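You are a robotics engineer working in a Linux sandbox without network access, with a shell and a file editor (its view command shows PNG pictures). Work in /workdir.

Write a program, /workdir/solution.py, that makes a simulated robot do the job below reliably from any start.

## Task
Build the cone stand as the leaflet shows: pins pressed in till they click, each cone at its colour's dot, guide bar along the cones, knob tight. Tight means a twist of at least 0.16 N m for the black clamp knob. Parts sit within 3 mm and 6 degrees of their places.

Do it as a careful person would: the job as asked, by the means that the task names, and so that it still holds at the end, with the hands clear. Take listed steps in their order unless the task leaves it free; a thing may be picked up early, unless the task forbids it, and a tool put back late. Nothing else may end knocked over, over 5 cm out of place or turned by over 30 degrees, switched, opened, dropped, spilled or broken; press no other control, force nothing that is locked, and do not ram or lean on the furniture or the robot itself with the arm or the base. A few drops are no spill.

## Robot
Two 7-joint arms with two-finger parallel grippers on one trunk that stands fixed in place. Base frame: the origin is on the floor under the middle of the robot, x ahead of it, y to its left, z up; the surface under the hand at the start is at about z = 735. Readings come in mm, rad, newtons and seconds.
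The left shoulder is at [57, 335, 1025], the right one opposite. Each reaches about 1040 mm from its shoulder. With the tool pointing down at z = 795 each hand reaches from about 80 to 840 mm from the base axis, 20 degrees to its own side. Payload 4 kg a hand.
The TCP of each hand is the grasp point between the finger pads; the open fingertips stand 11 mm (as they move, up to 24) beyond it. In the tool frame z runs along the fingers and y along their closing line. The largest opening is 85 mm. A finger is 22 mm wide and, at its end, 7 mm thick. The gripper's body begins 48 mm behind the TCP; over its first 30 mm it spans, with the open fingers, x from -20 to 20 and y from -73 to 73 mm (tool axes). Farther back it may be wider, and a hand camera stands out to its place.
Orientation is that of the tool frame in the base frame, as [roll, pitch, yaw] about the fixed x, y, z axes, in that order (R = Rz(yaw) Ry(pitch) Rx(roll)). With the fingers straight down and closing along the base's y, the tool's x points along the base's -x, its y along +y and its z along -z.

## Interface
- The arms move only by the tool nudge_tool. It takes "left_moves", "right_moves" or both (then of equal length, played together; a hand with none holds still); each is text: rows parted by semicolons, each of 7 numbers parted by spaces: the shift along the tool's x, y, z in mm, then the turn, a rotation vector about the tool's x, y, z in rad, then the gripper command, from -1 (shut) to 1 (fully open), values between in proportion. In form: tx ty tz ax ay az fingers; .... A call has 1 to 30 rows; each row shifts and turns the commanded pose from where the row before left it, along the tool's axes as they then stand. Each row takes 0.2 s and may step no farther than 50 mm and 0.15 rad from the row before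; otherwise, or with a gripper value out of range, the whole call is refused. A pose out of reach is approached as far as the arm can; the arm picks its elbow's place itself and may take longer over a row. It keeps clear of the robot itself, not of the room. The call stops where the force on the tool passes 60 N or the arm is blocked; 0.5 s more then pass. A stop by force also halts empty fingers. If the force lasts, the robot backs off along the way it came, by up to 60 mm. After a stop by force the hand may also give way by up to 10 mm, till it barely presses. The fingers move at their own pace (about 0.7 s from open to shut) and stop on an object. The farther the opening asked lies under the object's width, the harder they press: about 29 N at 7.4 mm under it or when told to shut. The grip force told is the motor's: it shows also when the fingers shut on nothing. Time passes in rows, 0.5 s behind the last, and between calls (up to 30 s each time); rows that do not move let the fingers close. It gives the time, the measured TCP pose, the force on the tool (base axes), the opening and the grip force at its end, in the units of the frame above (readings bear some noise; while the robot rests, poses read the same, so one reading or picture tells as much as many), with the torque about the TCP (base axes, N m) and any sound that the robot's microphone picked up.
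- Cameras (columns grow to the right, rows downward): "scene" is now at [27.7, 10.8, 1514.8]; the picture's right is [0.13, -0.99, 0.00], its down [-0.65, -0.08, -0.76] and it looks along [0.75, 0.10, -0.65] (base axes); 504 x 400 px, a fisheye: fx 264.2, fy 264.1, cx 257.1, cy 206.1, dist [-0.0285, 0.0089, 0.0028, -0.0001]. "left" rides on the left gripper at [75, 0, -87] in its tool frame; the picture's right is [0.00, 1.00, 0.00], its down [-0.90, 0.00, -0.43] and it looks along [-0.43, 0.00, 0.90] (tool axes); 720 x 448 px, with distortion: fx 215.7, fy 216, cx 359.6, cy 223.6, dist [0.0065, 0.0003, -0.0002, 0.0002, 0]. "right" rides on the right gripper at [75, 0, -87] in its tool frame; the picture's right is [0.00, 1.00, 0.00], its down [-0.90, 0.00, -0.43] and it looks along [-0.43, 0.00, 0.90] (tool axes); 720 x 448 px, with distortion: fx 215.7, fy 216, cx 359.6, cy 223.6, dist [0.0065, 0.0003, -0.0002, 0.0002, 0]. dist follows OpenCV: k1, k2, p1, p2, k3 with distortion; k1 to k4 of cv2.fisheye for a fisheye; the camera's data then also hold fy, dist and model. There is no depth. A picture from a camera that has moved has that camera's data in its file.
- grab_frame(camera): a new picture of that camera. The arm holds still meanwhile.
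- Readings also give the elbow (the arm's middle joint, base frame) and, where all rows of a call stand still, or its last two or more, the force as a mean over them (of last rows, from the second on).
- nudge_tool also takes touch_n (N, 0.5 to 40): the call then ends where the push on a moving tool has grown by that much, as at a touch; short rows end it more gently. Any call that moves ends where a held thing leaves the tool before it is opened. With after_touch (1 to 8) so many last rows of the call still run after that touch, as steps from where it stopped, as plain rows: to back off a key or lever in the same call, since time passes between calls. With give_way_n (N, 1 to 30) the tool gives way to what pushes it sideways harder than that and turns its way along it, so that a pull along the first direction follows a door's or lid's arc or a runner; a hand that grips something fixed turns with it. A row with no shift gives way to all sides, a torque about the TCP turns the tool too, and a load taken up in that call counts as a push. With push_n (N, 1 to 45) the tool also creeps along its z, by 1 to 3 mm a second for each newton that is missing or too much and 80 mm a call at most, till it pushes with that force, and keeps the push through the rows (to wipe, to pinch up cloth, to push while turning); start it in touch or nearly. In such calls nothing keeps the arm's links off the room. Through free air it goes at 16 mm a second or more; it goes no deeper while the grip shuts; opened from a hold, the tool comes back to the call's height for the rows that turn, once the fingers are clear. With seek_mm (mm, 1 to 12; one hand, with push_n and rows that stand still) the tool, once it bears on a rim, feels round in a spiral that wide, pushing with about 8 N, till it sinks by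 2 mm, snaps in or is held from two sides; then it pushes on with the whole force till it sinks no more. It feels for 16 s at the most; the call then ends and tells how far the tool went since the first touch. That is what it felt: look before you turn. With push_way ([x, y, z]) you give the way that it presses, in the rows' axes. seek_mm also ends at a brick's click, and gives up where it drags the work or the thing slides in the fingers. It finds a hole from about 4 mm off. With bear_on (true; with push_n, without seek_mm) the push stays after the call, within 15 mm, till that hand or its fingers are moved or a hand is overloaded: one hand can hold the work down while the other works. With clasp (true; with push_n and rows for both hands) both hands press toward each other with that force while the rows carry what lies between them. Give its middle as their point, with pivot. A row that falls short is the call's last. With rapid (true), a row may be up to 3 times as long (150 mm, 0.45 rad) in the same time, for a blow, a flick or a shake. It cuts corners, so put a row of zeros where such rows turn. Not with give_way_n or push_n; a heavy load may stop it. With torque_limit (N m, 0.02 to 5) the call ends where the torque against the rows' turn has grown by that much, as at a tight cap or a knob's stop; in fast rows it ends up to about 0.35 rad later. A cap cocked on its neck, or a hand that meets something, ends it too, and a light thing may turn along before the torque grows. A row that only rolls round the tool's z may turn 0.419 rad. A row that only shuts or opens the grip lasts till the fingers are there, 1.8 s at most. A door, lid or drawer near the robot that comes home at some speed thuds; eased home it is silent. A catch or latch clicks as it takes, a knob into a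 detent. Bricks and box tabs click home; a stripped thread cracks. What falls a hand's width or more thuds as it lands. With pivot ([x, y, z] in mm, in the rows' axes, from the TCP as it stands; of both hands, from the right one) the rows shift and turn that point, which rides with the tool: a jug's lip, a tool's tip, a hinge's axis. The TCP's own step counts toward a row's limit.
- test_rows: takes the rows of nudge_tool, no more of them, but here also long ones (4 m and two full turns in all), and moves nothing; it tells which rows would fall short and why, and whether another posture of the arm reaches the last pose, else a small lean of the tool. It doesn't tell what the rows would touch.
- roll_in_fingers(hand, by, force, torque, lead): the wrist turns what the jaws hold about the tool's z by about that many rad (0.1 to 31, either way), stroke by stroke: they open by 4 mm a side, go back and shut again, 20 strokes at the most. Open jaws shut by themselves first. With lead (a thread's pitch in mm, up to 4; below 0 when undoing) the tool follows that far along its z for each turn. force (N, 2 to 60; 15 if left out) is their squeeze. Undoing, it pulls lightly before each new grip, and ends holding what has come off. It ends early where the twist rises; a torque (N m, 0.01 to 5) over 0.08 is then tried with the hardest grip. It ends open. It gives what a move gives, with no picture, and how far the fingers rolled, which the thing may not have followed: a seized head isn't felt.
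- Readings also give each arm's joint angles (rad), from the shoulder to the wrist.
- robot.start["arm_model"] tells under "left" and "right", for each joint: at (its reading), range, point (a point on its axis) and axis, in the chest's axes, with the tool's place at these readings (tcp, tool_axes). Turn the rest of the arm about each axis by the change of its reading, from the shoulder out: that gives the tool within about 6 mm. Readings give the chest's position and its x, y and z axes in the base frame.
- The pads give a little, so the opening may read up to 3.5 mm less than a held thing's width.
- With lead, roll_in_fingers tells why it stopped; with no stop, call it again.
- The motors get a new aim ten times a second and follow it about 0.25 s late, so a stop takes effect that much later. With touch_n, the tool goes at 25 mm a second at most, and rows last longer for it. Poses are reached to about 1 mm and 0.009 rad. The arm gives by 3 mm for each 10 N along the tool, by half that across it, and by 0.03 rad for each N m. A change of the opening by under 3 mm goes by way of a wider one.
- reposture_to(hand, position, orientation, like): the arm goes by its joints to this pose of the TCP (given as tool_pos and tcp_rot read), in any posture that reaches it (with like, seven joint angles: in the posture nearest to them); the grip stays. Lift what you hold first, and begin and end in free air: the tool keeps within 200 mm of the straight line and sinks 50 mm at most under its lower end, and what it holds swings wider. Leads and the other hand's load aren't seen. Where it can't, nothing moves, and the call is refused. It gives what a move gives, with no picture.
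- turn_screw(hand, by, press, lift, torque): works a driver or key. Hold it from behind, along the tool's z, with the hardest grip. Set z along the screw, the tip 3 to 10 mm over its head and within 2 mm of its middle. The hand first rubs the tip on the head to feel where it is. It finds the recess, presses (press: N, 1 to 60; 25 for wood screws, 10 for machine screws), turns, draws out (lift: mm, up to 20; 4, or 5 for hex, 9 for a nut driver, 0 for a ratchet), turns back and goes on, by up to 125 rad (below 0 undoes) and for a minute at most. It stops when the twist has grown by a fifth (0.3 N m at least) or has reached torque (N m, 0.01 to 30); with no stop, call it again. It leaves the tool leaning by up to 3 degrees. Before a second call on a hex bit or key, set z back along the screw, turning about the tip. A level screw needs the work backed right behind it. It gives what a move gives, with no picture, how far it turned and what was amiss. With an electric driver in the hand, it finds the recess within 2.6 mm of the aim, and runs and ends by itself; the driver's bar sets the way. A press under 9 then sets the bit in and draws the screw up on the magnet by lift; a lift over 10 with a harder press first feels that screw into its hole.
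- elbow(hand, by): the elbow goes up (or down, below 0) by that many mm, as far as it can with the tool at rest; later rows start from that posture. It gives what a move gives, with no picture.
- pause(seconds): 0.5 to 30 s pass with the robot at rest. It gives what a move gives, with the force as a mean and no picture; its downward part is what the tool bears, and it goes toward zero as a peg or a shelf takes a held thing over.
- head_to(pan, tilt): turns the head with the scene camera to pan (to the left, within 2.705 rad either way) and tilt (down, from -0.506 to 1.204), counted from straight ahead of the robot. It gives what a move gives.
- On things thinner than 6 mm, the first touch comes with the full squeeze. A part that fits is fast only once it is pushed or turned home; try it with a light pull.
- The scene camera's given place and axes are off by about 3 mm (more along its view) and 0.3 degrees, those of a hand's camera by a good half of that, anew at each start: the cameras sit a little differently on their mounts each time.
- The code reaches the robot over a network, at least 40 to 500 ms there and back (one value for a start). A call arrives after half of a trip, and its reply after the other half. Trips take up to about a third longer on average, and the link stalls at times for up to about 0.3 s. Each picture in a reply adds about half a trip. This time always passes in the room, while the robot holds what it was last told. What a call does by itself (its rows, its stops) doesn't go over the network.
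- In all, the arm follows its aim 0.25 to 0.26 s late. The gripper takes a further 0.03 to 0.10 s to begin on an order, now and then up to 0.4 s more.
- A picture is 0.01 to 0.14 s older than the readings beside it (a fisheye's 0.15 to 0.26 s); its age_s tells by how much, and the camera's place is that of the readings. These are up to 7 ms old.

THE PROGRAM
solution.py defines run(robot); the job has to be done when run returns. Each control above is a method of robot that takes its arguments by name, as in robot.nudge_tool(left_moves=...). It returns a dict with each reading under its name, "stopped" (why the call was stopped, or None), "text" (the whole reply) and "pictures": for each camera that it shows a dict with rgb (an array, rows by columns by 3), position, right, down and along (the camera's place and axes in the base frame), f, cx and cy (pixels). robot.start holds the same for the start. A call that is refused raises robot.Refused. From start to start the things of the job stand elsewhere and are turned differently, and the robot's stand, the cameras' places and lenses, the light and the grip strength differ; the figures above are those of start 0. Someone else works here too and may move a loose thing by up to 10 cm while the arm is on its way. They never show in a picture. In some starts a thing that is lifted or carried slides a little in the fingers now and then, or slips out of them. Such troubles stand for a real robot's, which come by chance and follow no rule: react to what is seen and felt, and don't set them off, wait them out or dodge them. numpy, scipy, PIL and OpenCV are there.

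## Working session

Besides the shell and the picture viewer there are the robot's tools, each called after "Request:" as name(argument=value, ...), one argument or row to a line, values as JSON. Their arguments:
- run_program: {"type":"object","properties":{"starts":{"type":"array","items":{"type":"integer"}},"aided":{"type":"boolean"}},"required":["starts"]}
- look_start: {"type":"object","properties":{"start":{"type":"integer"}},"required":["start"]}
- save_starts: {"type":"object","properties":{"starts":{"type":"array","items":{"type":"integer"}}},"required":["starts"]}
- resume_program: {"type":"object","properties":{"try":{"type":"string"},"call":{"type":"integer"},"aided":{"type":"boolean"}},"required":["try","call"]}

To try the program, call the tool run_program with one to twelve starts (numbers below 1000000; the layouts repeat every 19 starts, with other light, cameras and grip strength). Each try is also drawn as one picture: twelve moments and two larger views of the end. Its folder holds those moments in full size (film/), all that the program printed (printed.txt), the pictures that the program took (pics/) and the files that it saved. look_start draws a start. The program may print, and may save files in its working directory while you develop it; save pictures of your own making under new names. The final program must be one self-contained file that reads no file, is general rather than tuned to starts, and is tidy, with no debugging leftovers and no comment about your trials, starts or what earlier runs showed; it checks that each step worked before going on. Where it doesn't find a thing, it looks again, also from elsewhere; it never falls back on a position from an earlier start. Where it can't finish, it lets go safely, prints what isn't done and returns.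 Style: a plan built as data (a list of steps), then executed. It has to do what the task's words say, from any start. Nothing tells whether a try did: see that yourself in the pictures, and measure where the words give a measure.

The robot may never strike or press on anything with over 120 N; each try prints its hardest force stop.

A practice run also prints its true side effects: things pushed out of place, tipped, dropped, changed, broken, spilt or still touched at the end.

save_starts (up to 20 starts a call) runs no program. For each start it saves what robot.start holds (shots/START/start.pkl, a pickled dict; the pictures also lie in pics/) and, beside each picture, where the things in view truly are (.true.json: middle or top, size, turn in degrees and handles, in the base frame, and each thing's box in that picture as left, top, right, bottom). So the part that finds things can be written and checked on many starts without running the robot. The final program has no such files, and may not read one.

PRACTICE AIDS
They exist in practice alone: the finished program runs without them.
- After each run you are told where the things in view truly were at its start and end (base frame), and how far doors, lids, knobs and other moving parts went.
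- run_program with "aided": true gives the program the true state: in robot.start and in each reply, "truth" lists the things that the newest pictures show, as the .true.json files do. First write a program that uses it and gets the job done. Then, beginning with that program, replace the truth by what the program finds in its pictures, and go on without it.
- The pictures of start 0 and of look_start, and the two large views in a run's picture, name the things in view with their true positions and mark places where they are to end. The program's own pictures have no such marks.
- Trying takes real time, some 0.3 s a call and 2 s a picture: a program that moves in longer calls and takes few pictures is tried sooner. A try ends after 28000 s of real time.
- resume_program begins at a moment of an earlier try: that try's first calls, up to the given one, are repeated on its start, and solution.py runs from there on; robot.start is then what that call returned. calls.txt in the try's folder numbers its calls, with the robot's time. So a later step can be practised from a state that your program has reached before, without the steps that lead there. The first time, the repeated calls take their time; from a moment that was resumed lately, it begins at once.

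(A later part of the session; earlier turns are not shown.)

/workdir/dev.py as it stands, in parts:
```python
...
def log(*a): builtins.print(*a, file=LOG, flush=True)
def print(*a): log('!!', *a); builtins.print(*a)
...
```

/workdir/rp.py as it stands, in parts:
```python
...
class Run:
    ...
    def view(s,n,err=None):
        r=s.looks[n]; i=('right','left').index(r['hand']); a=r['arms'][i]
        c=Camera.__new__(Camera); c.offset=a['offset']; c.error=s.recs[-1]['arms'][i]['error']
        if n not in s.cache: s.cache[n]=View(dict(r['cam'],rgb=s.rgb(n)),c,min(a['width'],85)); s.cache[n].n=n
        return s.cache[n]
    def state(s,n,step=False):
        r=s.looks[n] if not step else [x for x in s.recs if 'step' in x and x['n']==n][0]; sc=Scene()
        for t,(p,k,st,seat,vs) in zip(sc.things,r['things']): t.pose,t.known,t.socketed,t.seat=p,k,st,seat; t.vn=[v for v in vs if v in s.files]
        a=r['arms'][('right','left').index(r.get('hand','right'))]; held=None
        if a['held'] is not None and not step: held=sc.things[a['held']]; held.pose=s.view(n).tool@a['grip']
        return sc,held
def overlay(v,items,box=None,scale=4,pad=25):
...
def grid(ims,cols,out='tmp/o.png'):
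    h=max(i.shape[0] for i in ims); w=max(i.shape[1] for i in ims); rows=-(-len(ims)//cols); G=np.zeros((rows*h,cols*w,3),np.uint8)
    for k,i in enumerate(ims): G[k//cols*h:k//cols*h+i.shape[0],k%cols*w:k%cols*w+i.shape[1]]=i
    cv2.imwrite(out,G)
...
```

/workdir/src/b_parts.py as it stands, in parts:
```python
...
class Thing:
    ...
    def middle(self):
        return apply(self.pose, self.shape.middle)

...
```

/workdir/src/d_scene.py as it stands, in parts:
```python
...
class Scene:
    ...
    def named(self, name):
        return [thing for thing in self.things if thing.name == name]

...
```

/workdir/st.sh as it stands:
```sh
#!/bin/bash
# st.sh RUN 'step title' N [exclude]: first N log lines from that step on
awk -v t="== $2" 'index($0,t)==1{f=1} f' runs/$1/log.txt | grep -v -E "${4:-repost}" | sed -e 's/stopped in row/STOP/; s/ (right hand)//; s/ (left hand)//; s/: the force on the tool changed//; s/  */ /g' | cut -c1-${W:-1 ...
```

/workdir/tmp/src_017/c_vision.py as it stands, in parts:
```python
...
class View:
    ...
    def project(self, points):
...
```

```bash
cd /workdir && cat > lv.sh <<'E'
#!/bin/bash
# lv.sh RUN 'step' : that step's log from the drill on, condensed
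W=${W:-140} ./st.sh $1 "$2" 900 'repost|look (l|r)|confirm_base' | awk 'NR>1&&/^== /{exit} /slipped|slid to/{f=1} f' | uniq | grep -v "g85\|rows2 .* g[1-9]\|touch_n=8" | sed -e 's/touch_n=4.5 //; s/first_move/fm/; s/!![^:]*:/!!/' | head -${3:-70}
E
chmod +x lv.sh; for s in 26 31; do echo "#### $s"; ./lv.sh 018_start$s 'pin at'; done
```

```text
#### 26
!! the pin slipped out of the right hand
 find pin False [406.8 40. 901.9] t1.7 0.00
 find pin False [406.8 40. 901.9] t1.7 0.00
 fm pin [360. 111.7 786. ] 0.0 right z[ -0. -0. -10.] x[ 5. 8.7 -0. ]
 confirm pin True [360. 111.6 786. ] t0.0 0.44
 fm pin [360. 111.6 786. ] 0.0 right z[ -0. -0. -10.] x[ 5. 8.7 -0. ]
 180 +5.6 r rows14 [-0.1 0. 54. ] g26 @[359.8 111.6 814.5] F[0.1 0.5 0.1] w26.0/0.1 
 confirm pin True [359.8 111.2 786. ] t0.0 0.53
 182 +2.0 r rows2 [0. 0. 0.] g0 @[359.9 111.6 815. ] F[0.1 1.2 0.6] w12.3/22.9 
DRILL pin 130 0.25
 187 +1.4 r rows2 [0. 0. 0.] g0 @[405.6 77.8 930.2] F[-0.1 0.3 -0.2] w0.0/18.7 
 188 +1.8 r rows5 [0. 0. 0.] g0 @[405.6 77.8 930.2] F[ 0.5 -0.7 0. ] w0.0/18.8 
!! the pin slipped out of the right hand
 find pin True [382.2 58.1 768.2] t95.7 0.69
 find pin False [408.6 78.8 901.9] t6.9 0.00
 find pin False [408.6 78.8 901.9] t6.9 0.00
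 find pin True [483.7 675.3 741. ] t90.0 0.41
 fm pin [382.2 58.1 768.2] 20.0 left z[-7.6 0.2 -6.5] x[-6.2 -3.2 7.2]
 fm pin [483.7 675.3 741. ] 14.0 left z[-2.6 -0. -9.7] x[ 9.7 0.1 -2.6]
 confirm pin True [483.6 675.2 741. ] t90.0 0.45
 fm pin [483.6 675.2 741. ] 14.0 left z[-2.6 -0. -9.7] x[ 9.7 0. -2.6]
 303 +2.8 l rows10 [10.4 0. 38.6] g26 @[503.9 675.2 762.8] F[ 0.1 0.9 -0.1] w25.9/0.1 
 confirm pin True [475.6 675.1 741. ] t90.0 0.51
!! the pin has moved
 fm pin [382.2 58.1 768.2] 20.0 left z[-7.6 0.2 -6.5] x[-6.2 -3.2 7.2]
 fm pin [475.6 675.1 741. ] 14.1 left z[ 2.6 0. -9.7] x[-9.7 -0. -2.6]
 confirm pin True [475.6 675.2 741. ] t90.0 0.38
 fm pin [475.6 675.2 741. ] 14.1 left z[ 2.6 0. -9.7] x[-9.7 -0. -2.6]
 310 +11.8 l rows10 [10.4 0.1 38.6] g26 @[456.1 675. 762.6] F[ 0.8 -0.7 0.1] w25.9/0.0 
 confirm pin True [475.7 675.1 741. ] t90.0 0.40
 312 +8.1 l rows2 [0. 0. 0.] g0 @[456.2 675.2 762.7] F[ 0. -0.8 0. ] w0.0/17.4 
!! the fingers didn't get hold of the pin
 fm pin [382.2 58.1 768.2] 20.0 left z[-7.6 0.2 -6.5] x[-6.2 -3.2 7.2]
 fm pin [475.7 675.1 741. ] 23.5 left z[ 2.6 0. -9.7] x[9.7 0. 2.6] stage [416.4 455.8 747. ] [ 0. -1. 0.]
 fm pin [382.2 58.1 768.2] 20.0 left z[-7.6 0.2 -6.5] x[-6.2 -3.2 7.2]
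 confirm pin False [382.2 58.1 768.2] t95.7 0.22
!! the pin is not where it was
 find pin True [400.1 104.8 747. ] t90.0 0.68
 fm pin [400.1 104.8 747. ] 32.3 left z[-2.5 -6.2 -7.4] x[ 2.8 6.9 -6.7]
 fm pin [475.7 675.1 741. ] 23.5 left z[ 2.6 0. -9.7] x[9.7 0. 2.6] stage [416.4 455.8 747. ] [ 0. -1. 0.]
 confirm pin True [480.3 675.2 741. ] t90.0 0.42
 fm pin [480.3 675.2 741. ] 24.1 left z[ 0. -0. -10.] x[-10. 0. -0.] stage [416.4 455.8 747. ] [ 0. -1. 0.]
 confirm pin True [480.4 675.2 741. ] t90.0 0.43
 fm pin [480.4 675.2 741. ] 24.1 left z[ -0. 0. -10.] x[-10. 0. 0.] stage [416.4 455.8 747. ] [ 0. -1. 0.]
 338 +10.6 l rows10 [-0.1 -0. 40. ] g26 @[496.2 675.2 761.1] F[-0.3 0. -0.3] w25.8/0.1 
 confirm pin True [486.9 675.1 741. ] t90.0 0.40
!! the pin has moved
#### 31
!! the pin slipped out of the right hand
 find pin True [439.6 -34.4 764.1] t125.2 0.78
 fm pin [439.6 -34.4 764.1] 33.6 left z[-5.9 -1.6 -7.9] x[ 8.1 -1.3 -5.8] stage [504.9 261.7 747. ] [0. 1. 0.]
 confirm pin True [439.3 -34.3 764.2] t124.8 0.63
 fm pin [439.3 -34.3 764.2] 34.1 left z[-5.9 -1.6 -7.9] x[ 8.1 -1.4 -5.7] stage [504.9 261.7 747. ] [0. 1. 0.]
 96 +4.2 l rows18 [39.7 0. 55.3] g26 @[459.5 -32.1 771.5] F[-0.8 -0.5 1.1] w26.1/0.0 
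 confirm pin True [439.3 -34.2 763.9] t123.7 0.40
 98 +5.3 l rows2 [0. 0. 0.] g0 @[459.4 -33.4 772. ] F[ 0.9 -0.1 -0.3] w11.3/33.1 
 held_pose pin d[0. 0. 0.] 0.0 0.34>0.34 [505.1 298.8 777.1] t90.1
 105 +2.7 l rows18 [ 1.1 0. 70. ] g0 @[504.9 311. 765.5] F[0.1 0. 0.7] w11.3/32.6 STOP 9 
 confirm pin False [504.9 298.9 747. ] t90.0 0.51
!! the pin is not where it was
 find pin True [505.7 297.7 747. ] t90.0 0.62
 fm pin [505.7 297.7 747. ] 9.5 left z[ 0. -6.7 -7.4] x[-0. 7.4 -6.7]
 confirm pin True [505.9 297.6 747. ] t90.0 0.51
 fm pin [505.9 297.6 747. ] 9.5 left z[ 0. -6.7 -7.4] x[-0. 7.4 -6.7]
 122 +7.1 l rows10 [26.7 0.1 29.7] g26 @[505.7 323.2 768.2] F[ 0.5 0.2 -0.3] w26.1/0.1 
 confirm pin True [505.7 298.2 746.9] t90.0 0.59
 124 +4.9 l rows2 [0. 0. 0.] g0 @[505.7 323.1 768.6] F[-0.3 -0.9 -0.1] w12.0/32.2 
 held_pose pin d[0. 0. 0.] 0.0 0.49>0.49 [ 590. -115.3 817.7] t0.2
 132 +2.3 l rows13 [-34.1 0. 30.8] g0 @[575.1 -99.9 822.4] F[0.9 0.2 0.5] w11.9/32.8 STOP 9 
 lower (0, 0) h13.3 miss [0.2 0. ]
 134 +2.3 l rows13 [-34.9 0. 30. ] g0 @[574.3 -98.7 822.2] F[ 0.5 -0.3 0.4] w11.9/32.9 STOP 9 
 lower (-1, 0) h13.3 miss [-0.1 0.9]
 136 +2.4 l rows13 [-34.3 -1.2 30.7] g0 @[575.9 -99.6 822.3] F[1.1 0.2 0.9] w11.9/33.2 STOP 9 
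 lower (0, -1) h13.4 miss [ 1.4 -0.3]
 138 +2.4 l rows13 [-34.3 1.3 30.6] g0 @[572.8 -99.5 822.4] F[ 0.4 -0.2 0.6] w11.9/32.5 STOP 9 
 lower (0, 1) h13.5 miss [-1.9 -0.2]
 140 +2.4 l rows13 [-33.4 -0.2 31.6] g0 @[ 575.8 -101.1 821.9] F[-0.9 -0.2 0.7] w11.9/32.9 STOP 9 
 lower (1, 0) h13.0 miss [ 1.1 -1.8]
 142 +2.4 l rows13 [-35.1 -1.5 29.7] g0 @[574.4 -98.6 821.9] F[ 0. -0.3 1.9] w11.9/33.1 STOP 9 
 lower (-1, -1) h13.0 miss [-0.4 0.7]
 144 +2.5 l rows13 [-35.1 1.1 29.7] g0 @[573.4 -99.7 821.5] F[ 1.4 -0.8 0.9] w11.9/32.9 STOP 9 
 lower (-1, 1) h12.7 miss [-0.8 -0.3]
 146 +2.5 l rows13 [-33.5 -1.2 31.5] g0 @[576.2 -99.6 820.6] F[-0.4 -0.3 1.3] w11.9/32.7 STOP 10
 lower (1, -1) h11.8 miss [ 1.8 -0.5]
 148 +2.6 l rows13 [-33.6 1.2 31.4] g0 @[ 574.5 -101.3 819.8] F[-0.3 -0.5 0.4] w11.9/32.8 STOP 10
 lower (1, 1) h10.9 miss [-0. -2.]
 150 +2.6 l rows13 [-36.1 -0. 28.7] g0 @[573.1 -97.7 819. ] F[ 0.7 -1.5 0.8] w11.9/33.2 STOP 10
 lower (-2, 0) h10.1 miss [-1.3 1.9]
 151 +3.5 l rows15 [-22.4 0.1 20. ] g0 touch_n=22.0 @[ 579.2 -103.1 807.1] F[ 6.5 -7.1 15.6] w11.9/33.3 
!! the pin didn't click
 held_pose pin d[0. 0. 0.] 0.0 0.07>0.07 [ 590.1 -114.7 817.8] t0.1
 161 +3.2 l rows13 [-34.1 0. 30.8] g0 @[601. -96.6 806.6] F[ 0. -0.1 0. ] w11.9/33.4 STOP 13
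 lower (0, 0) h-2.4 miss [-0.1 -0.5]
 162 +3.5 l rows15 [-22.3 -0. 20.1] g0 touch_n=22.0 @[ 599.6 -101.2 785.3] F[-2.9 -4.2 9.4] w11.9/32.5 
!! the pin didn't click
 166 +0.9 l rows5 [0. 0. 0.] g0 @[601.2 -95.8 926.9] F[-0.5 0.7 0.6] w0.1/24.1 STOP 2: the held thing left the tool; 
 find pin True [604.3 -99.3 767. ] t90.0 0.55
 fm pin [604.3 -99.3 767. ] 9.7 left z[-3. -6. -7.4] x[-3.3 -6.6 6.7]
 confirm pin True [604.6 -99.5 767. ] t90.0 0.54
 fm pin [604.6 -99.5 767. ] 14.1 right z[ 1.3 2.3 -9.7] x[-4.8 -8.4 -2.6]
 confirm pin True [604.5 -99.4 767. ] t90.0 0.47
 fm pin [604.5 -99.4 767. ] 14.1 right z[ 1.3 2.2 -9.7] x[-4.8 -8.4 -2.6]
 192 +2.6 r rows10 [10.4 0. 38.6] g26 @[ 594.2 -116.7 788.4] F[-0.2 0.4 0. ] w26.2/0.0 
 confirm pin True [604.5 -99.2 767. ] t90.0 0.51
 194 +7.8 r rows2 [0. 0. 0.] g0 @[ 594.3 -116.7 788.7] F[0.7 0.6 0.2] w11.5/32.8 
 held_pose pin d[0. 0. 0.] 0.0 0.10>0.10 [ 590.7 -114.4 817.6] t0.2
 203 +2.6 r rows13 [-44.5 0. 11.8] g0 @[ 568.7 -109.1 811.3] F[ 1.1 0.1 -2.4] w11.5/32.3 STOP 10: the force on the tool change
 lower (0, 0) h7.0 miss [0.1 0.1]
 204 +3.4 r rows15 [-29. 0.1 7.7] g0 touch_n=22.0 @[ 571.1 -109.8 801.3] F[-0.9 -0.8 -2.1] w11.5/33.3 STOP 14: the force on the tool change 
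```

```bash
cd /workdir && cat >> rp.py <<'E'
def show(specs,cols=2,scale=1,box=None,pad=60):
    ims=[]
    for d,n,name in specs:
        R=Run(d); n=min(R.looks,key=lambda k:abs(k-n)); v=R.view(n); sc,held=R.state(n)
        ts=[held] if held else [t for t in sc.named(name) if t.seat is None and not t.socketed and t.pose is not None]
        b=box
        if box=='c': c=v.project(ts[0].middle[None])[0].astype(int); c=np.clip(c,pad,(720-pad,448-pad)); b=(*(c-pad),*(c+pad))
        im=overlay(v,[(t.shape,t.pose) for t in ts],b or (0,0,720,448),scale); cv2.putText(im,f'{d[-2:]}:{n}',(3,14),0,.5,(0,0,255),1); ims.append(im)
    grid(ims,cols)
E
python - <<'E'
exec(open('rp.py').read())
show([('018_start22',52,'pin'),('018_start22',185,'pin'),('018_start26',62,'pin'),('018_start26',304,'pin'),('018_start24',74,'pin'),('018_start26',194,'pin')])
E
```

```text
(no output)
```

View /workdir/tmp/o.png

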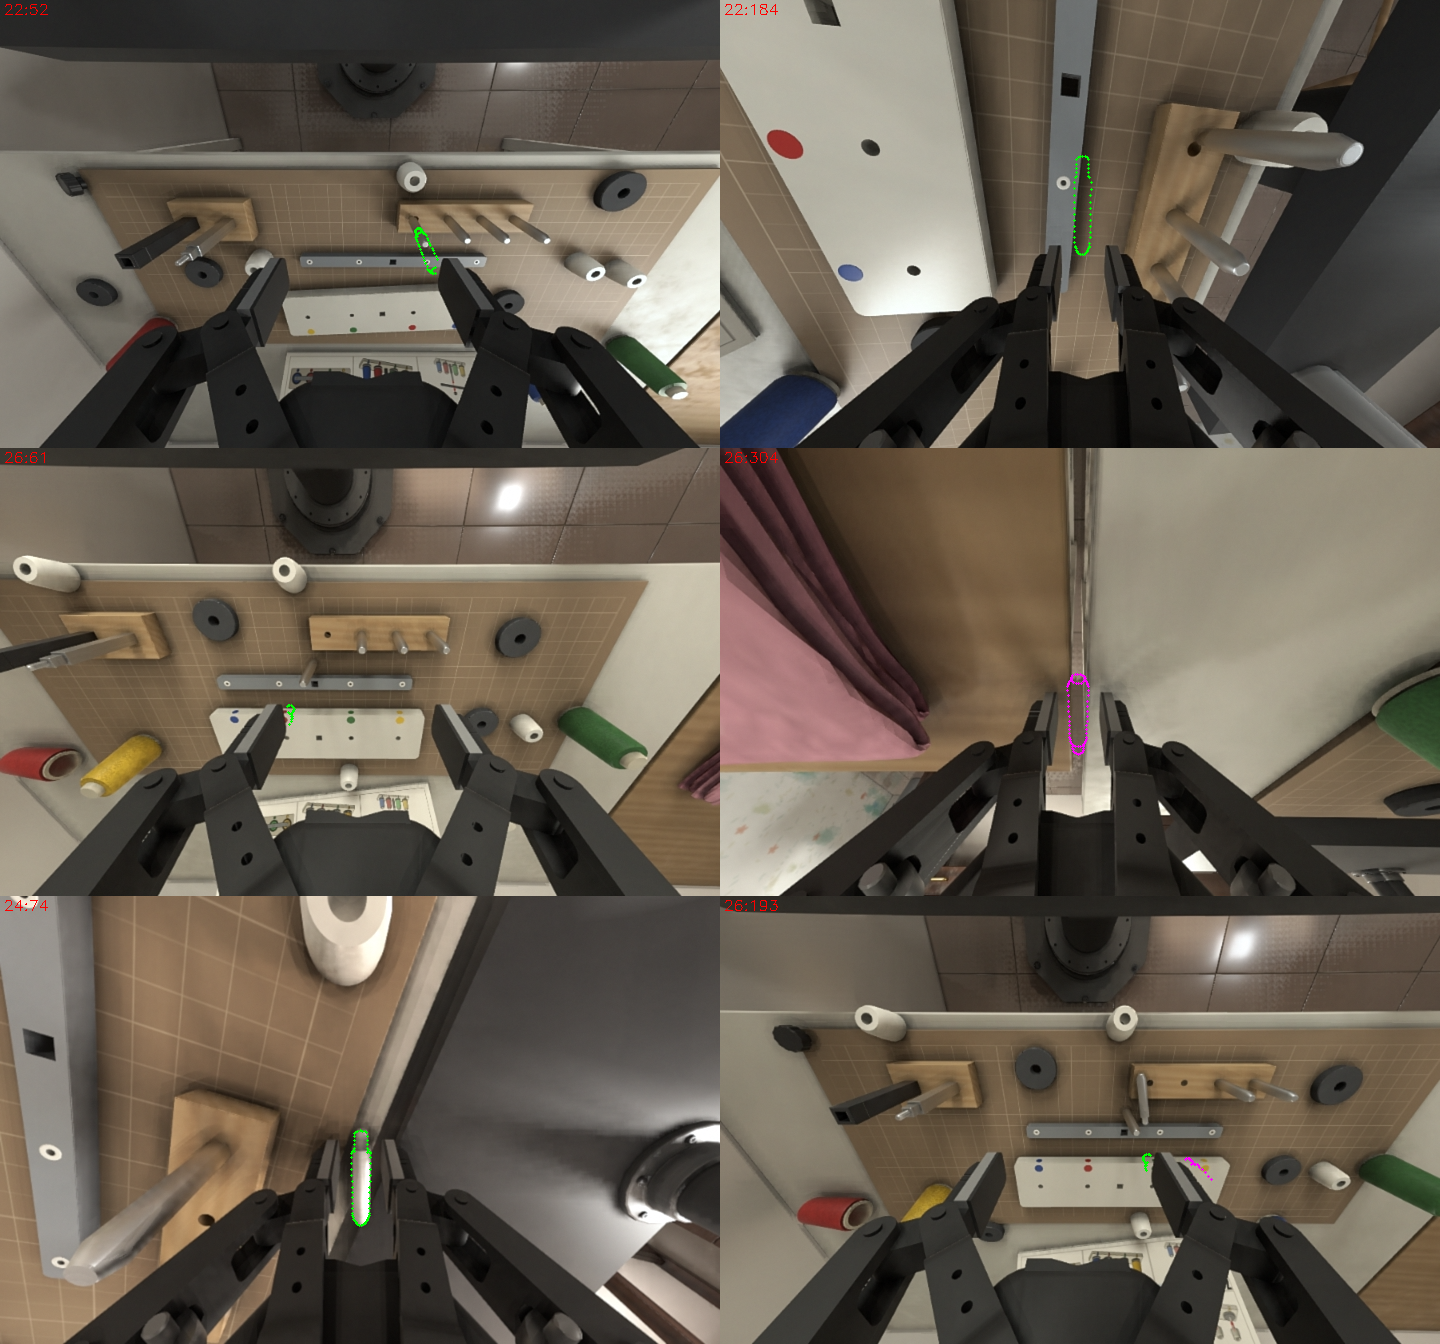

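```bash
cd /workdir && cat > lw.py <<'E'
import sys,re,glob
for d in sorted(glob.glob('runs/'+sys.argv[1])):
    out=[]
    for l in open(d+'/log.txt'):
        l=re.sub(' +',' ',l.strip())
        if l.startswith('=='): out.append('\n  ='+l[3:14]+':')
        elif l.startswith('DRILL'): out.append(l[:1]+l[l.rindex(' ',0,l.rindex(' ')):])
        elif l.startswith('!!'): out.append('!'+l.split(':')[-1][:34].replace(' the',''))
        elif l.startswith('lower'): out.append(re.search(r' (h\S+)',l)[1])
        elif l.startswith('find') and 'True' in l and len(out)>2: m=re.search(r'find (.*) True (\[.*?\]) (t\d+)',l); out.append(f"F{m[1][:5]}{[round(float(x)) for x in m[2][1:-1].split()]}{m[3]}/{l[-3:]}".replace(' ',''))
        elif l.startswith('first_move'): fm=l
        elif 'rows2' in l and ' g0 ' in l and not out[-1].startswith('D'): m=re.search(r'\] (\S+) (\w)\w+ z\[(.*?)\]',fm); out.append(f"G({m[1]},{m[2]},z{m[3].split()[-1]}{',s' if 'stage' in fm else ''})")
        elif l.startswith('held_pose'): out.append('H'+re.search(r'\] (\S+ \S+)',l)[1].replace(' ',':').replace('0.','.'))
    print(d,' '.join(out[2:]))
E
python lw.py '018*'
```

```text
runs/018_start20 
  =pin at +55 : G(0.1,r,z-10.) D 0 0 ! pin slipped out of right  Fpin[411,-62,747]t90/.74 G(40.9,l,z-9.9,s) H.0:.43>.43 G(9.4,r,z-7.4) H.0:.48>.48 h6.4 
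  =black mast : G(0.1,r,z-10.) D 130 0 ! lower mast slipped out of Flower[466,-404,804]t0/.38 ! lower mast is not where it wa Flower[463,-405,804]t0/.37 G(0.2,r,z-10.) H.0:.38>.38 ! lower mast met nothing H.0:.39>.39 h-1.4 
  =silver mast: G(0.3,r,z-10.) D 130 0.6 ! upper mast slipped out of ! no upper mast is to be seen Fupper[388,-340,750]t90/.56 G(0.5,l,z-9.6,s) H.0:.60>.60 ! no upper mast is to be seen ! no upper mast is to be seen ! no upper mast is to be seen ! no upper mast is to be seen ! silver mast into black one; g !!! clock 2984.1 real 5734 cpu 1391
runs/018_start22 
  =pin at +55 : G(0.0,l,z-10.) D 0 0 ! pin slipped out of left h Fpin[425,68,747]t90/.50 ! bar can't be gripped as it se Fpin[425,68,747]t90/.54 ! fingers met something over th ! pin is not where it was Fpin[424,65,747]t90/.44 ! fingers met something over th ! fingers met something over th 
  =black mast : G(0.1,r,z-10.) D 130 0.25 ! lower mast slipped out of ! no lower mast is to be seen ! no lower mast is to be seen ! no lower mast is to be seen ! no lower mast is to be seen ! no lower mast is to be seen ! black mast into base; silver  !!! clock 2751.6 real 4928 cpu 1154
runs/018_start24 
  =pin at +55 : G(0.0,r,z-10.) D 130 0 ! pin slipped out of right  Fpin[178,74,747]t90/.58 G(46.7,l,z-9.9,s) ! fingers didn't get hold of th ! pin is not where it was Fpin[169,203,741]t90/.60 ! no pin can be reached ! no pin can be reached ! no pin can be reached 
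  =black mast : G(1.3,r,z-9.8) D 130 0.6 ! lower mast slipped out of Flower[183,-240,786]t27/.56 ! lower mast is not where it wa Flower[540,-2,750]t90/.41 G(0.0,l,z-10.,s) ! yellow cone slipped out of th ! no lower mast is to be seen ! no lower mast is to be seen ! no lower mast is to be seen ! black mast into base; silver  !!! clock 1953.8 real 4356 cpu 936 
runs/018_start26 
  =pin at +55 : G(0.0,r,z-10.) D 130 0.25 ! pin slipped out of right  G(0.0,r,z-10.) D 130 0.25 ! pin slipped out of right  Fpin[382,58,768]t95/.69 Fpin[484,675,741]t90/.41 ! pin has moved G(14.1,l,z-9.7) ! fingers didn't get hold of th ! pin is not where it was Fpin[400,105,747]t90/.68 ! pin has moved 
  =black mast : G(0.1,r,z-10.) D 130 0 ! lower mast slipped out of Flower[366,-252,804]t0/.71 G(0.2,r,z-10.) H.0:.59>.59 h0.6 
  =silver mast: G(0.1,l,z-10.) D 0 0 ! upper mast slipped out of Fupper[367,-140,765]t98/.67 G(26.7,l,z-6.3) H.0:.51>.51 h0.0 
  =guide bar o: G(1.5,r,z-10.) H.0:.74>.74 h-0.2 
  =knob onto t: Fknob[306,-389,750]t0/.73 ! knob is not where it was Fknob[306,-389,751]t4/.75 Fknob[306,-389,750]t0/.69 G(1.4,r,z-9.8) D 130 0.6 ! knob slipped out of right Fknob[425,-83,750]t180/.79 Fknob[425,-83,750]t180/.66 ! right hand has no free way Fknob[425,-83,750]t180/.67 G(34.4,r,z-6.4,s) ! knob can't be putre as it H.0:.63>.63 Fknob[596,280,756]t90/.70 G(20.5,l,z-9.7,s) ! it found no wayre; nothing mo H.0:.66>.66 h-0.1 G(20.5,l,z-9.7,s) !!! The cone stand is built. !!! clock 2132.3 real 4073 cpu 902 
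runs/018_start31 
  =pin at +55 : G(0.0,r,z-10.) D 130 0 ! pin slipped out of right  Fpin[440,-34,764]t125/.78 G(34.1,l,z-7.9,s) H.0:.34>.34 ! pin is not where it was Fpin[506,298,747]t90/.62 G(9.5,l,z-7.4) H.0:.49>.49 h13.3 h13.3 h13.4 h13.5 h13.0 h13.0 h12.7 h11.8 h10.9 h10.1 ! pin didn't click H.0:.07>.07 h-2.4 ! pin didn't click Fpin[604,-99,767]t90/.55 G(14.1,r,z-9.7) H.0:.10>.10 h7.0 
  =black mast : G(0.1,r,z-10.) D 130 0.25 ! lower mast slipped out of Flower[502,-237,750]t90/.57 G(26.4,r,z-9.7,s) H.0:.64>.64 G(9.5,r,z-7.4) ! lower mast slipped out of Flower[383,-120,750]t90/.69 G(9.5,l,z-7.4) H3.3:.41>.79 H.0:.80>.80 h0.8 
  =silver mast: G(0.1,r,z-10.) D 130 0.25 ! upper mast slipped out of ! no upper mast is to be seen ! no upper mast is to be seen ! no upper mast is to be seen ! no upper mast is to be seen ! no upper mast is to be seen ! silver mast into black one; g !!! clock 3125.5 real 6157 cpu 1569
runs/018_start35 
  =pin at +55 : G(0.0,r,z-10.) D 130 0.6 ! pin slipped out of right  Fpin[541,-47,767]t90/.52 G(13.9,r,z-9.7) H.0:.26>.26 h7.0 
  =black mast : G(0.1,r,z-10.) D 130 0.6 ! lower mast slipped out of Flower[532,-114,772]t85/.42 ! lower mast is not where it wa ! no lower mast is to be seen ! no lower mast is to be seen ! no lower mast is to be seen ! no lower mast is to be seen ! black mast into base; silver  !!! clock 2719.9 real 5269 cpu 1249
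runs/018_start38 
  =pin at +55 : G(0.1,r,z-10.) D 0 0 ! pin slipped out of right  Fpin[460,-84,786]t0/.58 G(0.1,r,z-10.) H.0:.50>.50 h7.5 
  =black mast : G(0.1,r,z-10.) D 130 0.6 ! lower mast slipped out of Flower[626,-226,770]t90/.57 ! lower mast is not where it wa Flower[626,-226,770]t90/.57 G(28.2,r,z-9.4,s) H6.0:.33>.76 H.0:.74>.74 G(9.5,r,z-7.4) ! right hand has no free way ! it found no wayre; nothing mo H.0:.76>.76 G(11.2,r,z-8.6) ! it found no wayre; nothing mo ! it found no wayre; nothing mo H.0:.60>.60 ! black mast into base; silver  !!! clock 468.9 real 1193 cpu 230 M
runs/018_start51 
  =pin at +55 : G(0.0,r,z-10.) D 130 0 ! pin slipped out of right  Fpin[310,166,786]t0/.53 G(0.0,l,z-10.) H.0:.52>.52 h8.4 
  =black mast : G(0.1,r,z-10.) D 130 0.25 ! lower mast slipped out of Flower[367,-143,750]t90/.59 G(27.5,r,z-7.4) H.0:.79>.79 h0.3 
  =silver mast: G(0.1,l,z-10.) D 0 0 ! upper mast slipped out of ! no upper mast is to be seen ! no upper mast is to be seen ! no upper mast is to be seen Fupper[341,-35,759]t106/.54 G(15.6,r,z-8.5) H.0:.31>.31 h13.4 h13.4 h13.5 h13.7 h13.3 h13.4 h13.4 h13.7 h13.5 h13.2 h13.6 h13.3 h13.2 h13.5 h13.7 ! upper mast didn't go in H.0:.33>.33 h13.3 h13.4 h13.6 h13.1 h13.5 h13.2 h13.3 h13.8 h13.5 h13.2 h13.7 h13.4 h13.4 h13.4 h13.7 ! upper mast didn't go in H.0:.37>.37 ! silver mast into black one; g !!! clock 2344.5 real 4825 cpu 1138
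```

```bash
cd /workdir; wc -l src/*.py; cat build.sh; cat src/a_geometry.py src/b_parts.py
```

```text
  186 src/a_geometry.py
  142 src/b_parts.py
  357 src/c_vision.py
  301 src/d_scene.py
  229 src/e_arm.py
  290 src/f_planner.py
  391 src/g_fitter.py
 1896 total
#!/bin/bash
# build.sh            -> final solution.py
# build.sh dev [code] -> with recorder, plus optional extra python (e.g. 'PLAN=PLAN[:4]')
cd /workdir; cat src/[a-z]_*.py > solution.py
if [ "$1" = dev ]; then cat dev.py >> solution.py; echo "$2" >> solution.py; fi
python -m py_compile solution.py && wc -l solution.py
"""Builds the overlock cone stand as its leaflet shows.

The parts are found by fitting their outlines to pictures of the hand cameras.
PLAN lists the steps; each is carried out, checked, and repeated if need be.
Lengths are in mm, angles in rad, forces in N. A pose is a 4 x 4 matrix.
"""
from contextlib import suppress
from dataclasses import dataclass, field, replace
from functools import lru_cache
from itertools import dropwhile, pairwise, permutations, product
from operator import attrgetter, itemgetter

import cv2
import numpy as np
from numpy.linalg import inv, norm
from scipy.spatial.transform import Rotation


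class Trouble(Exception):
    """Something didn't go as it should."""


# ---------------------------------------------------------------- geometry

X, Y, Z = np.eye(3)
DEG = np.pi / 180


def shift(x=0.0, y=0.0, z=0.0):
    pose = np.eye(4)
    pose[:3, 3] = x, y, z
    return pose


def turn(vector):
    pose = np.eye(4)
    pose[:3, :3] = cv2.Rodrigues(np.asarray(vector, float))[0]
    return pose


def turn_vector(pose):
    return Rotation.from_matrix(pose[:3, :3]).as_rotvec()


def apply(pose, points):
    return np.asarray(points) @ pose[:3, :3].T + pose[:3, 3]


def about(point, motion):
    """The motion, made about the given point instead of the origin."""
    return shift(*point) @ motion @ shift(*-np.asarray(point))


def unit(vectors):
    return vectors / (norm(vectors, axis=-1, keepdims=True) + 1e-12)


def angle_between(a, b):
    return float(np.arccos(np.clip(unit(a) @ unit(b), -1, 1)))


def wrapped(angle, period=2 * np.pi):
    return (angle + period / 2) % period - period / 2


def heading(pose):
    return float(np.arctan2(pose[1, 0], pose[0, 0]))


def tilt(pose):
    return angle_between(pose[:3, 2], Z)


def apart(a, b):
    """The distance and the angle between two poses."""
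    return norm(a[:3, 3] - b[:3, 3]), norm(turn_vector(inv(a) @ b))


def alike(a, b, distance, angle):
    return bool(np.all(np.array(apart(a, b)) < (distance, angle)))


# An edge is a row of six numbers: a point and the direction of the line there.

def line(a, b, inset=0.0):
    a, b = np.array(a, float), np.array(b, float)
    length, way = norm(b - a) - 2 * inset, unit(b - a)
    count = max(2, int(1.6 * np.sqrt(length)))
    steps = inset + length * (np.arange(count) + 0.5) / count
    return np.hstack([a + steps[:, None] * way, np.tile(way, (count, 1))])


def ring(radius, z, x=0.0, y=0.0):
    angles = np.linspace(0, 2 * np.pi, 4 * int(1 + 1.9 * np.sqrt(radius)), endpoint=False)
    c, s = np.cos(angles), np.sin(angles)
    return np.column_stack([x + radius * c, y + radius * s, z + 0 * c, -s, c, 0 * c])


def corners(length, width, z, x=0.0):
    return [(x + i * length / 2, j * width / 2, z) for i, j in ((1, 1), (-1, 1), (-1, -1), (1, -1))]


def rectangle(length, width, z, x=0.0):
    c = corners(length, width, z, x)
    return np.vstack([line(c[i - 1], c[i], 0.07 * width) for i in range(4)])


def beyond(*gaps):
    """Signed distance from a solid, given how far a point is past each pair of its faces."""
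    gaps = np.array(gaps)
    return norm(np.maximum(gaps, 0), axis=0) + np.minimum(gaps.max(axis=0), 0)


class Round:
    """A cylinder or a cut cone on the z axis."""

    def __init__(self, r0, r1, z0, z1):
        self.radii, self.ends = (r0, r1), (z0, z1)
        self.edges = np.vstack([ring(r0, z0), ring(r1, z1)])

    def distance(self, q):
        z = q[..., 2]
        return beyond(np.hypot(q[..., 0], q[..., 1]) - np.interp(z, self.ends, self.radii),
                      np.maximum(self.ends[0] - z, z - self.ends[1]))

    def flanks(self, eye):
        """The two lines in which the side turns away from the eye."""
        (r0, r1), (z0, z1) = self.radii, self.ends
        cosine = (r0 + (r1 - r0) * (eye[2] - z0) / (z1 - z0)) / (np.hypot(*eye[:2]) + 1e-9)
        if abs(cosine) >= 1:
            return []
        angles = np.arctan2(eye[1], eye[0]) + np.arccos(cosine) * np.array([-1, 1])
        return [line((r0 * c, r0 * s, z0), (r1 * c, r1 * s, z1))
                for c, s in zip(np.cos(angles), np.sin(angles))]


class Block:
    """A box on the z axis."""

    def __init__(self, length, width, z0, z1):
        self.half, self.ends = (length / 2, width / 2), (z0, z1)
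        posts = map(line, corners(length, width, z0), corners(length, width, z1))
        self.edges = np.vstack([rectangle(length, width, z1), rectangle(length, width, z0), *posts])

    def distance(self, q):
        z = q[..., 2]
        return beyond(abs(q[..., 0]) - self.half[0], abs(q[..., 1]) - self.half[1],
                      np.maximum(self.ends[0] - z, z - self.ends[1]))

    def flanks(self, eye):
        return []


class Shape:
    """Solids stacked on one axis, with the holes and prints that show on them.

    A rim at a height in `soft` is rounded and shows only against the background.
    A `shaded` foot gives no sharp line at all.
    """

    SIGHT = np.array([-2, 0.8, 1.6, 3, 5, 8, 12, 17, 23, 30, 40, 52, 66, 82, 100])

    def __init__(self, solids, marks=(), soft=(), shaded=False):
        self.solids, self.soft = solids, soft
        rims = np.unique(np.vstack([solid.edges for solid in solids]), axis=0)
        self.points = rims[:, :3]
        self.edges = np.vstack([rims[rims[:, 2] > 0] if shaded else rims, *marks])
        self.height = self.points[:, 2].max()
        self.middle = Z * self.height / 2
        self.radius = norm(self.points - self.middle, axis=1).max()

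    def distance(self, q):
        return np.min([solid.distance(q) for solid in self.solids], axis=0)

    def outline(self, pose, eye):
        """Points and directions of the lines that an eye sees of the shape."""
        eye = apply(inv(pose), eye)
        end_on = abs((unit(eye - self.edges[:, :3]) * self.edges[:, 3:]).sum(axis=1)) > 0.85
        rims = self.edges[~end_on] if isinstance(self.solids[0], Round) else self.edges
        edges = np.vstack([rims] + [flank for solid in self.solids for flank in solid.flanks(eye)])
        rays = edges[:, None, :3] + unit(eye - edges[:, None, :3]) * self.SIGHT[:, None]
        gaps = self.distance(rays)
        edges = edges[(gaps[:, 1:] > -0.12).all(axis=1) & ((gaps[:, 0] > 0) | ~np.isin(edges[:, 2], self.soft))]
        return apply(pose, edges[:, :3]), edges[:, 3:] @ pose[:3, :3].T


# ---------------------------------------------------------------- the kit

TABLE_Z = 735.0
MAT_LENGTH, MAT_WIDTH, MAT_HEIGHT = 880.0, 380.0, 6.0
PIN_PLACES = (-135, -55, 55, 135)
DOT_OFFSET = -38
STOCK = {"rack": [("pin", shift(x, 0, 8)) for x in (-69, -23, 23, 69)],
         "holder": [("lower mast", shift(-27, 0, 9)), ("upper mast", shift(27, 0, 9))]}
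LEAFLET_LEAN = 30 * DEG
HUES = {"red": (0, 14), "yellow": (45, 14), "green": (115, 45), "blue": (228, 35)}


@dataclass(eq=False)
class Kind:
    """What is known of a part beforehand. Its origin is the middle of its foot."""
    shape: Shape
    sides: int = 0         # turns about its axis that look alike; 0 if it is round
    tone: str = ""         # "dark", "light", a colour, or "metal", which is grey when it lies
    rests: tuple = (0,)    # tilts, in degrees, in which it can lie on a table
    width: float = 0.0     # between the fingers
    hold: float = 0.0      # height on its axis at which it is gripped
    depth: float = 0.0     # how far the fingertips reach past that point
    entry: float = 0.0     # how far it slides onto or into the part that carries it
    caught: float = 0.0    # with no more than this to go, it is surely on or in that part
    catch: float = 1.3     # from how far aside it still finds its way there
    threaded: bool = False

    def spins(self):
        return np.linspace(0, 2 * np.pi, self.sides or 24, endpoint=False)

    def spun_like(self, pose, model):
        """Of the poses that look like the given one, that which is nearest to the model."""
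        angle = heading(inv(pose) @ model)
        return pose @ turn(Z * (angle - wrapped(angle, 2 * np.pi / self.sides) if self.sides else angle))


def leaflet_lines():
    rows = [line((-202, -1, z), (202, -1, z)) for z in (7, 94.5, 182)]
    return rows + [line((x, -1, 7), (x, -1, 262)) for x in (-202, -68, 68, 202)]


CONE = Shape([Round(23, 23, 0, 5), Round(27.5, 21, 5, 87.5), Round(12.7, 11.3, 87.5, 96)],
             [ring(18.5, 0)])
KINDS = {
    "mat": Kind(Shape([Block(MAT_LENGTH, MAT_WIDTH, 0, MAT_HEIGHT)], shaded=True), sides=2),
    "leaflet": Kind(Shape([Block(420, 2, 0, 297)], leaflet_lines()), sides=1),
    "base": Kind(Shape([Block(350, 96, 0, 20)],
                       [rectangle(10.5, 10.5, 20)] + [ring(4.2, 20, x) for x in PIN_PLACES]
                       + [ring(7, 20, x, DOT_OFFSET) for x in PIN_PLACES], shaded=True), sides=1),
    "rack": Kind(Shape([Block(184, 44, 0, 20)], shaded=True), sides=2),
    "holder": Kind(Shape([Block(104, 60, 0, 22)], shaded=True), sides=1),
    "pin": Kind(Shape([Round(4, 4, 0, 14), Round(6, 6, 14, 68), Round(6, 3.8, 68, 74)], soft=[0, 14, 68]),
                tone="metal", rests=(90,), width=12, hold=54, depth=12, entry=14, caught=10.5),
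    "pad": Kind(Shape([Round(27.7, 27.7, 0, 12)], [ring(7.1, 12), ring(7.1, 0)]),
                tone="dark", width=56, hold=8, depth=6, entry=60, caught=30, catch=3),
    "insert": Kind(Shape([Round(17.5, 16.4, 0, 25), Round(16.4, 13.1, 25, 34)],
                         [ring(6.3, 34), ring(6.3, 0)], soft=[25]),
                   tone="light", rests=(0, 90, 180), width=35, hold=15, depth=12, entry=48, caught=24, catch=3),
    "lower mast": Kind(Shape([Block(10, 10, 0, 13), Block(18, 18, 13, 108)], [rectangle(10.5, 10.5, 108)]),
                       sides=4, tone="dark", rests=(90,), width=18, hold=88, depth=12, entry=13, caught=6),
    "upper mast": Kind(Shape([Block(10, 10, 0, 13), Block(14, 14, 13, 88), Block(10, 10, 88, 98.5),
                              Round(3, 3, 98.5, 111), Round(3, 1.8, 111, 112)], soft=[111]),
                       sides=4, tone="metal", rests=(90,), width=14, hold=72, depth=12, entry=13, caught=6),
    "bar": Kind(Shape([Block(300, 20, 0, 12)],
                      [rectangle(10.5, 10.5, 12)] + [ring(4.5, 12, x) for x in PIN_PLACES], shaded=True),
                sides=2, width=20, hold=8, depth=6, entry=24, caught=6),
    "knob": Kind(Shape([Round(8.3, 8.3, 0, 7.5), Round(15.2, 15.2, 7.5, 16.5), Round(15.2, 13.7, 16.5, 18)],
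                       soft=[7.5, 16.5, 18]),
                 tone="dark", rests=(0, 45, 90, 180), width=30.5, hold=12, depth=9, entry=6, caught=2,
                 threaded=True),
    **{colour + " cone": Kind(CONE, tone=colour, rests=(0, 94), width=49, hold=55, depth=9,
                              entry=48, caught=20, catch=3)
       for colour in HUES},
}


@dataclass(eq=False)
class Thing:
    """One object in the room, and where it is believed to be."""
    name: str
    pose: np.ndarray = None
    known: bool = False                          # if not, the pose is where it was last
    sockets: list = field(default_factory=list)  # poses in which a hole or a pin may keep it upright
    socketed: bool = False                       # it is in one of them
    seat: np.ndarray = None                      # its pose on the base, once it is built in
    views: list = field(default_factory=list)    # pictures of it since it last moved

    @property
    def kind(self):
        return KINDS[self.name]

    @property
    def shape(self):
        return self.kind.shape

    @property
    def middle(self):
        return apply(self.pose, self.shape.middle)

    @property
    def loose(self):
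        return self.kind.width > 0 and self.seat is None

    def distance(self, points):
        return self.shape.distance(apply(inv(self.pose), points))


# ---------------------------------------------------------------- the gripper

FULL_OPENING = 85.0
CAMERA_PLACE = np.array([75.0, 0.0, -87.0])
CAMERA_MOUNT = shift(*CAMERA_PLACE) @ turn(Z * 90 * DEG) @ turn(X * -25.5 * DEG)


def fingertip(opening):
    """How far the fingertips stand beyond the TCP."""
    return 11 + 0.935 * (np.sqrt(57.1 ** 2 - (opening / 2 - 4.9) ** 2) - 43)


def gripper_prisms(opening):
    """Fingers, links and palm in the tool frame, each as (x from, x to, corners in y and z)."""
    y, z = opening / 2, fingertip(opening)
    finger = [(y, z), (y + 7, z), (y + 17, z - 27), (y + 17, z - 38), (y, z - 38)]
    links = [(y + 1, z - 38), (y + 16, z - 37), (y + 31, z - 48), (68, -88), (6, -80)]
    prisms = [(-half, half, np.array(outline) * (side, 1))
              for half, outline in ((11, finger), (19, links)) for side in (-1, 1)]
    return prisms + [(-37, 37, np.array([(-32, -62), (32, -62), (43, -88), (-43, -88)]))]


@lru_cache(maxsize=None)
def gripper_points(opening):
    """Points on the outside of the hand, with its camera and wrist, in the tool frame."""
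    camera = (50, 100, np.array([(-63, -78), (63, -78), (63, -125), (-63, -125)]))
    points = [ring(48, z)[::3, :3] for z in range(-100, -380, -30)]
    for x0, x1, outline in gripper_prisms(opening) + [camera]:
        pitch = 5.5 if x1 < 15 else 11
        for a, b in zip(outline, np.roll(outline, 1, axis=0)):
            points.append([(x, *yz) for x in np.linspace(x0, x1, int((x1 - x0) / pitch) + 1)
                           for yz in np.linspace(a, b, int(norm(b - a) / pitch) + 1, endpoint=False)])
    return np.vstack(points)
```

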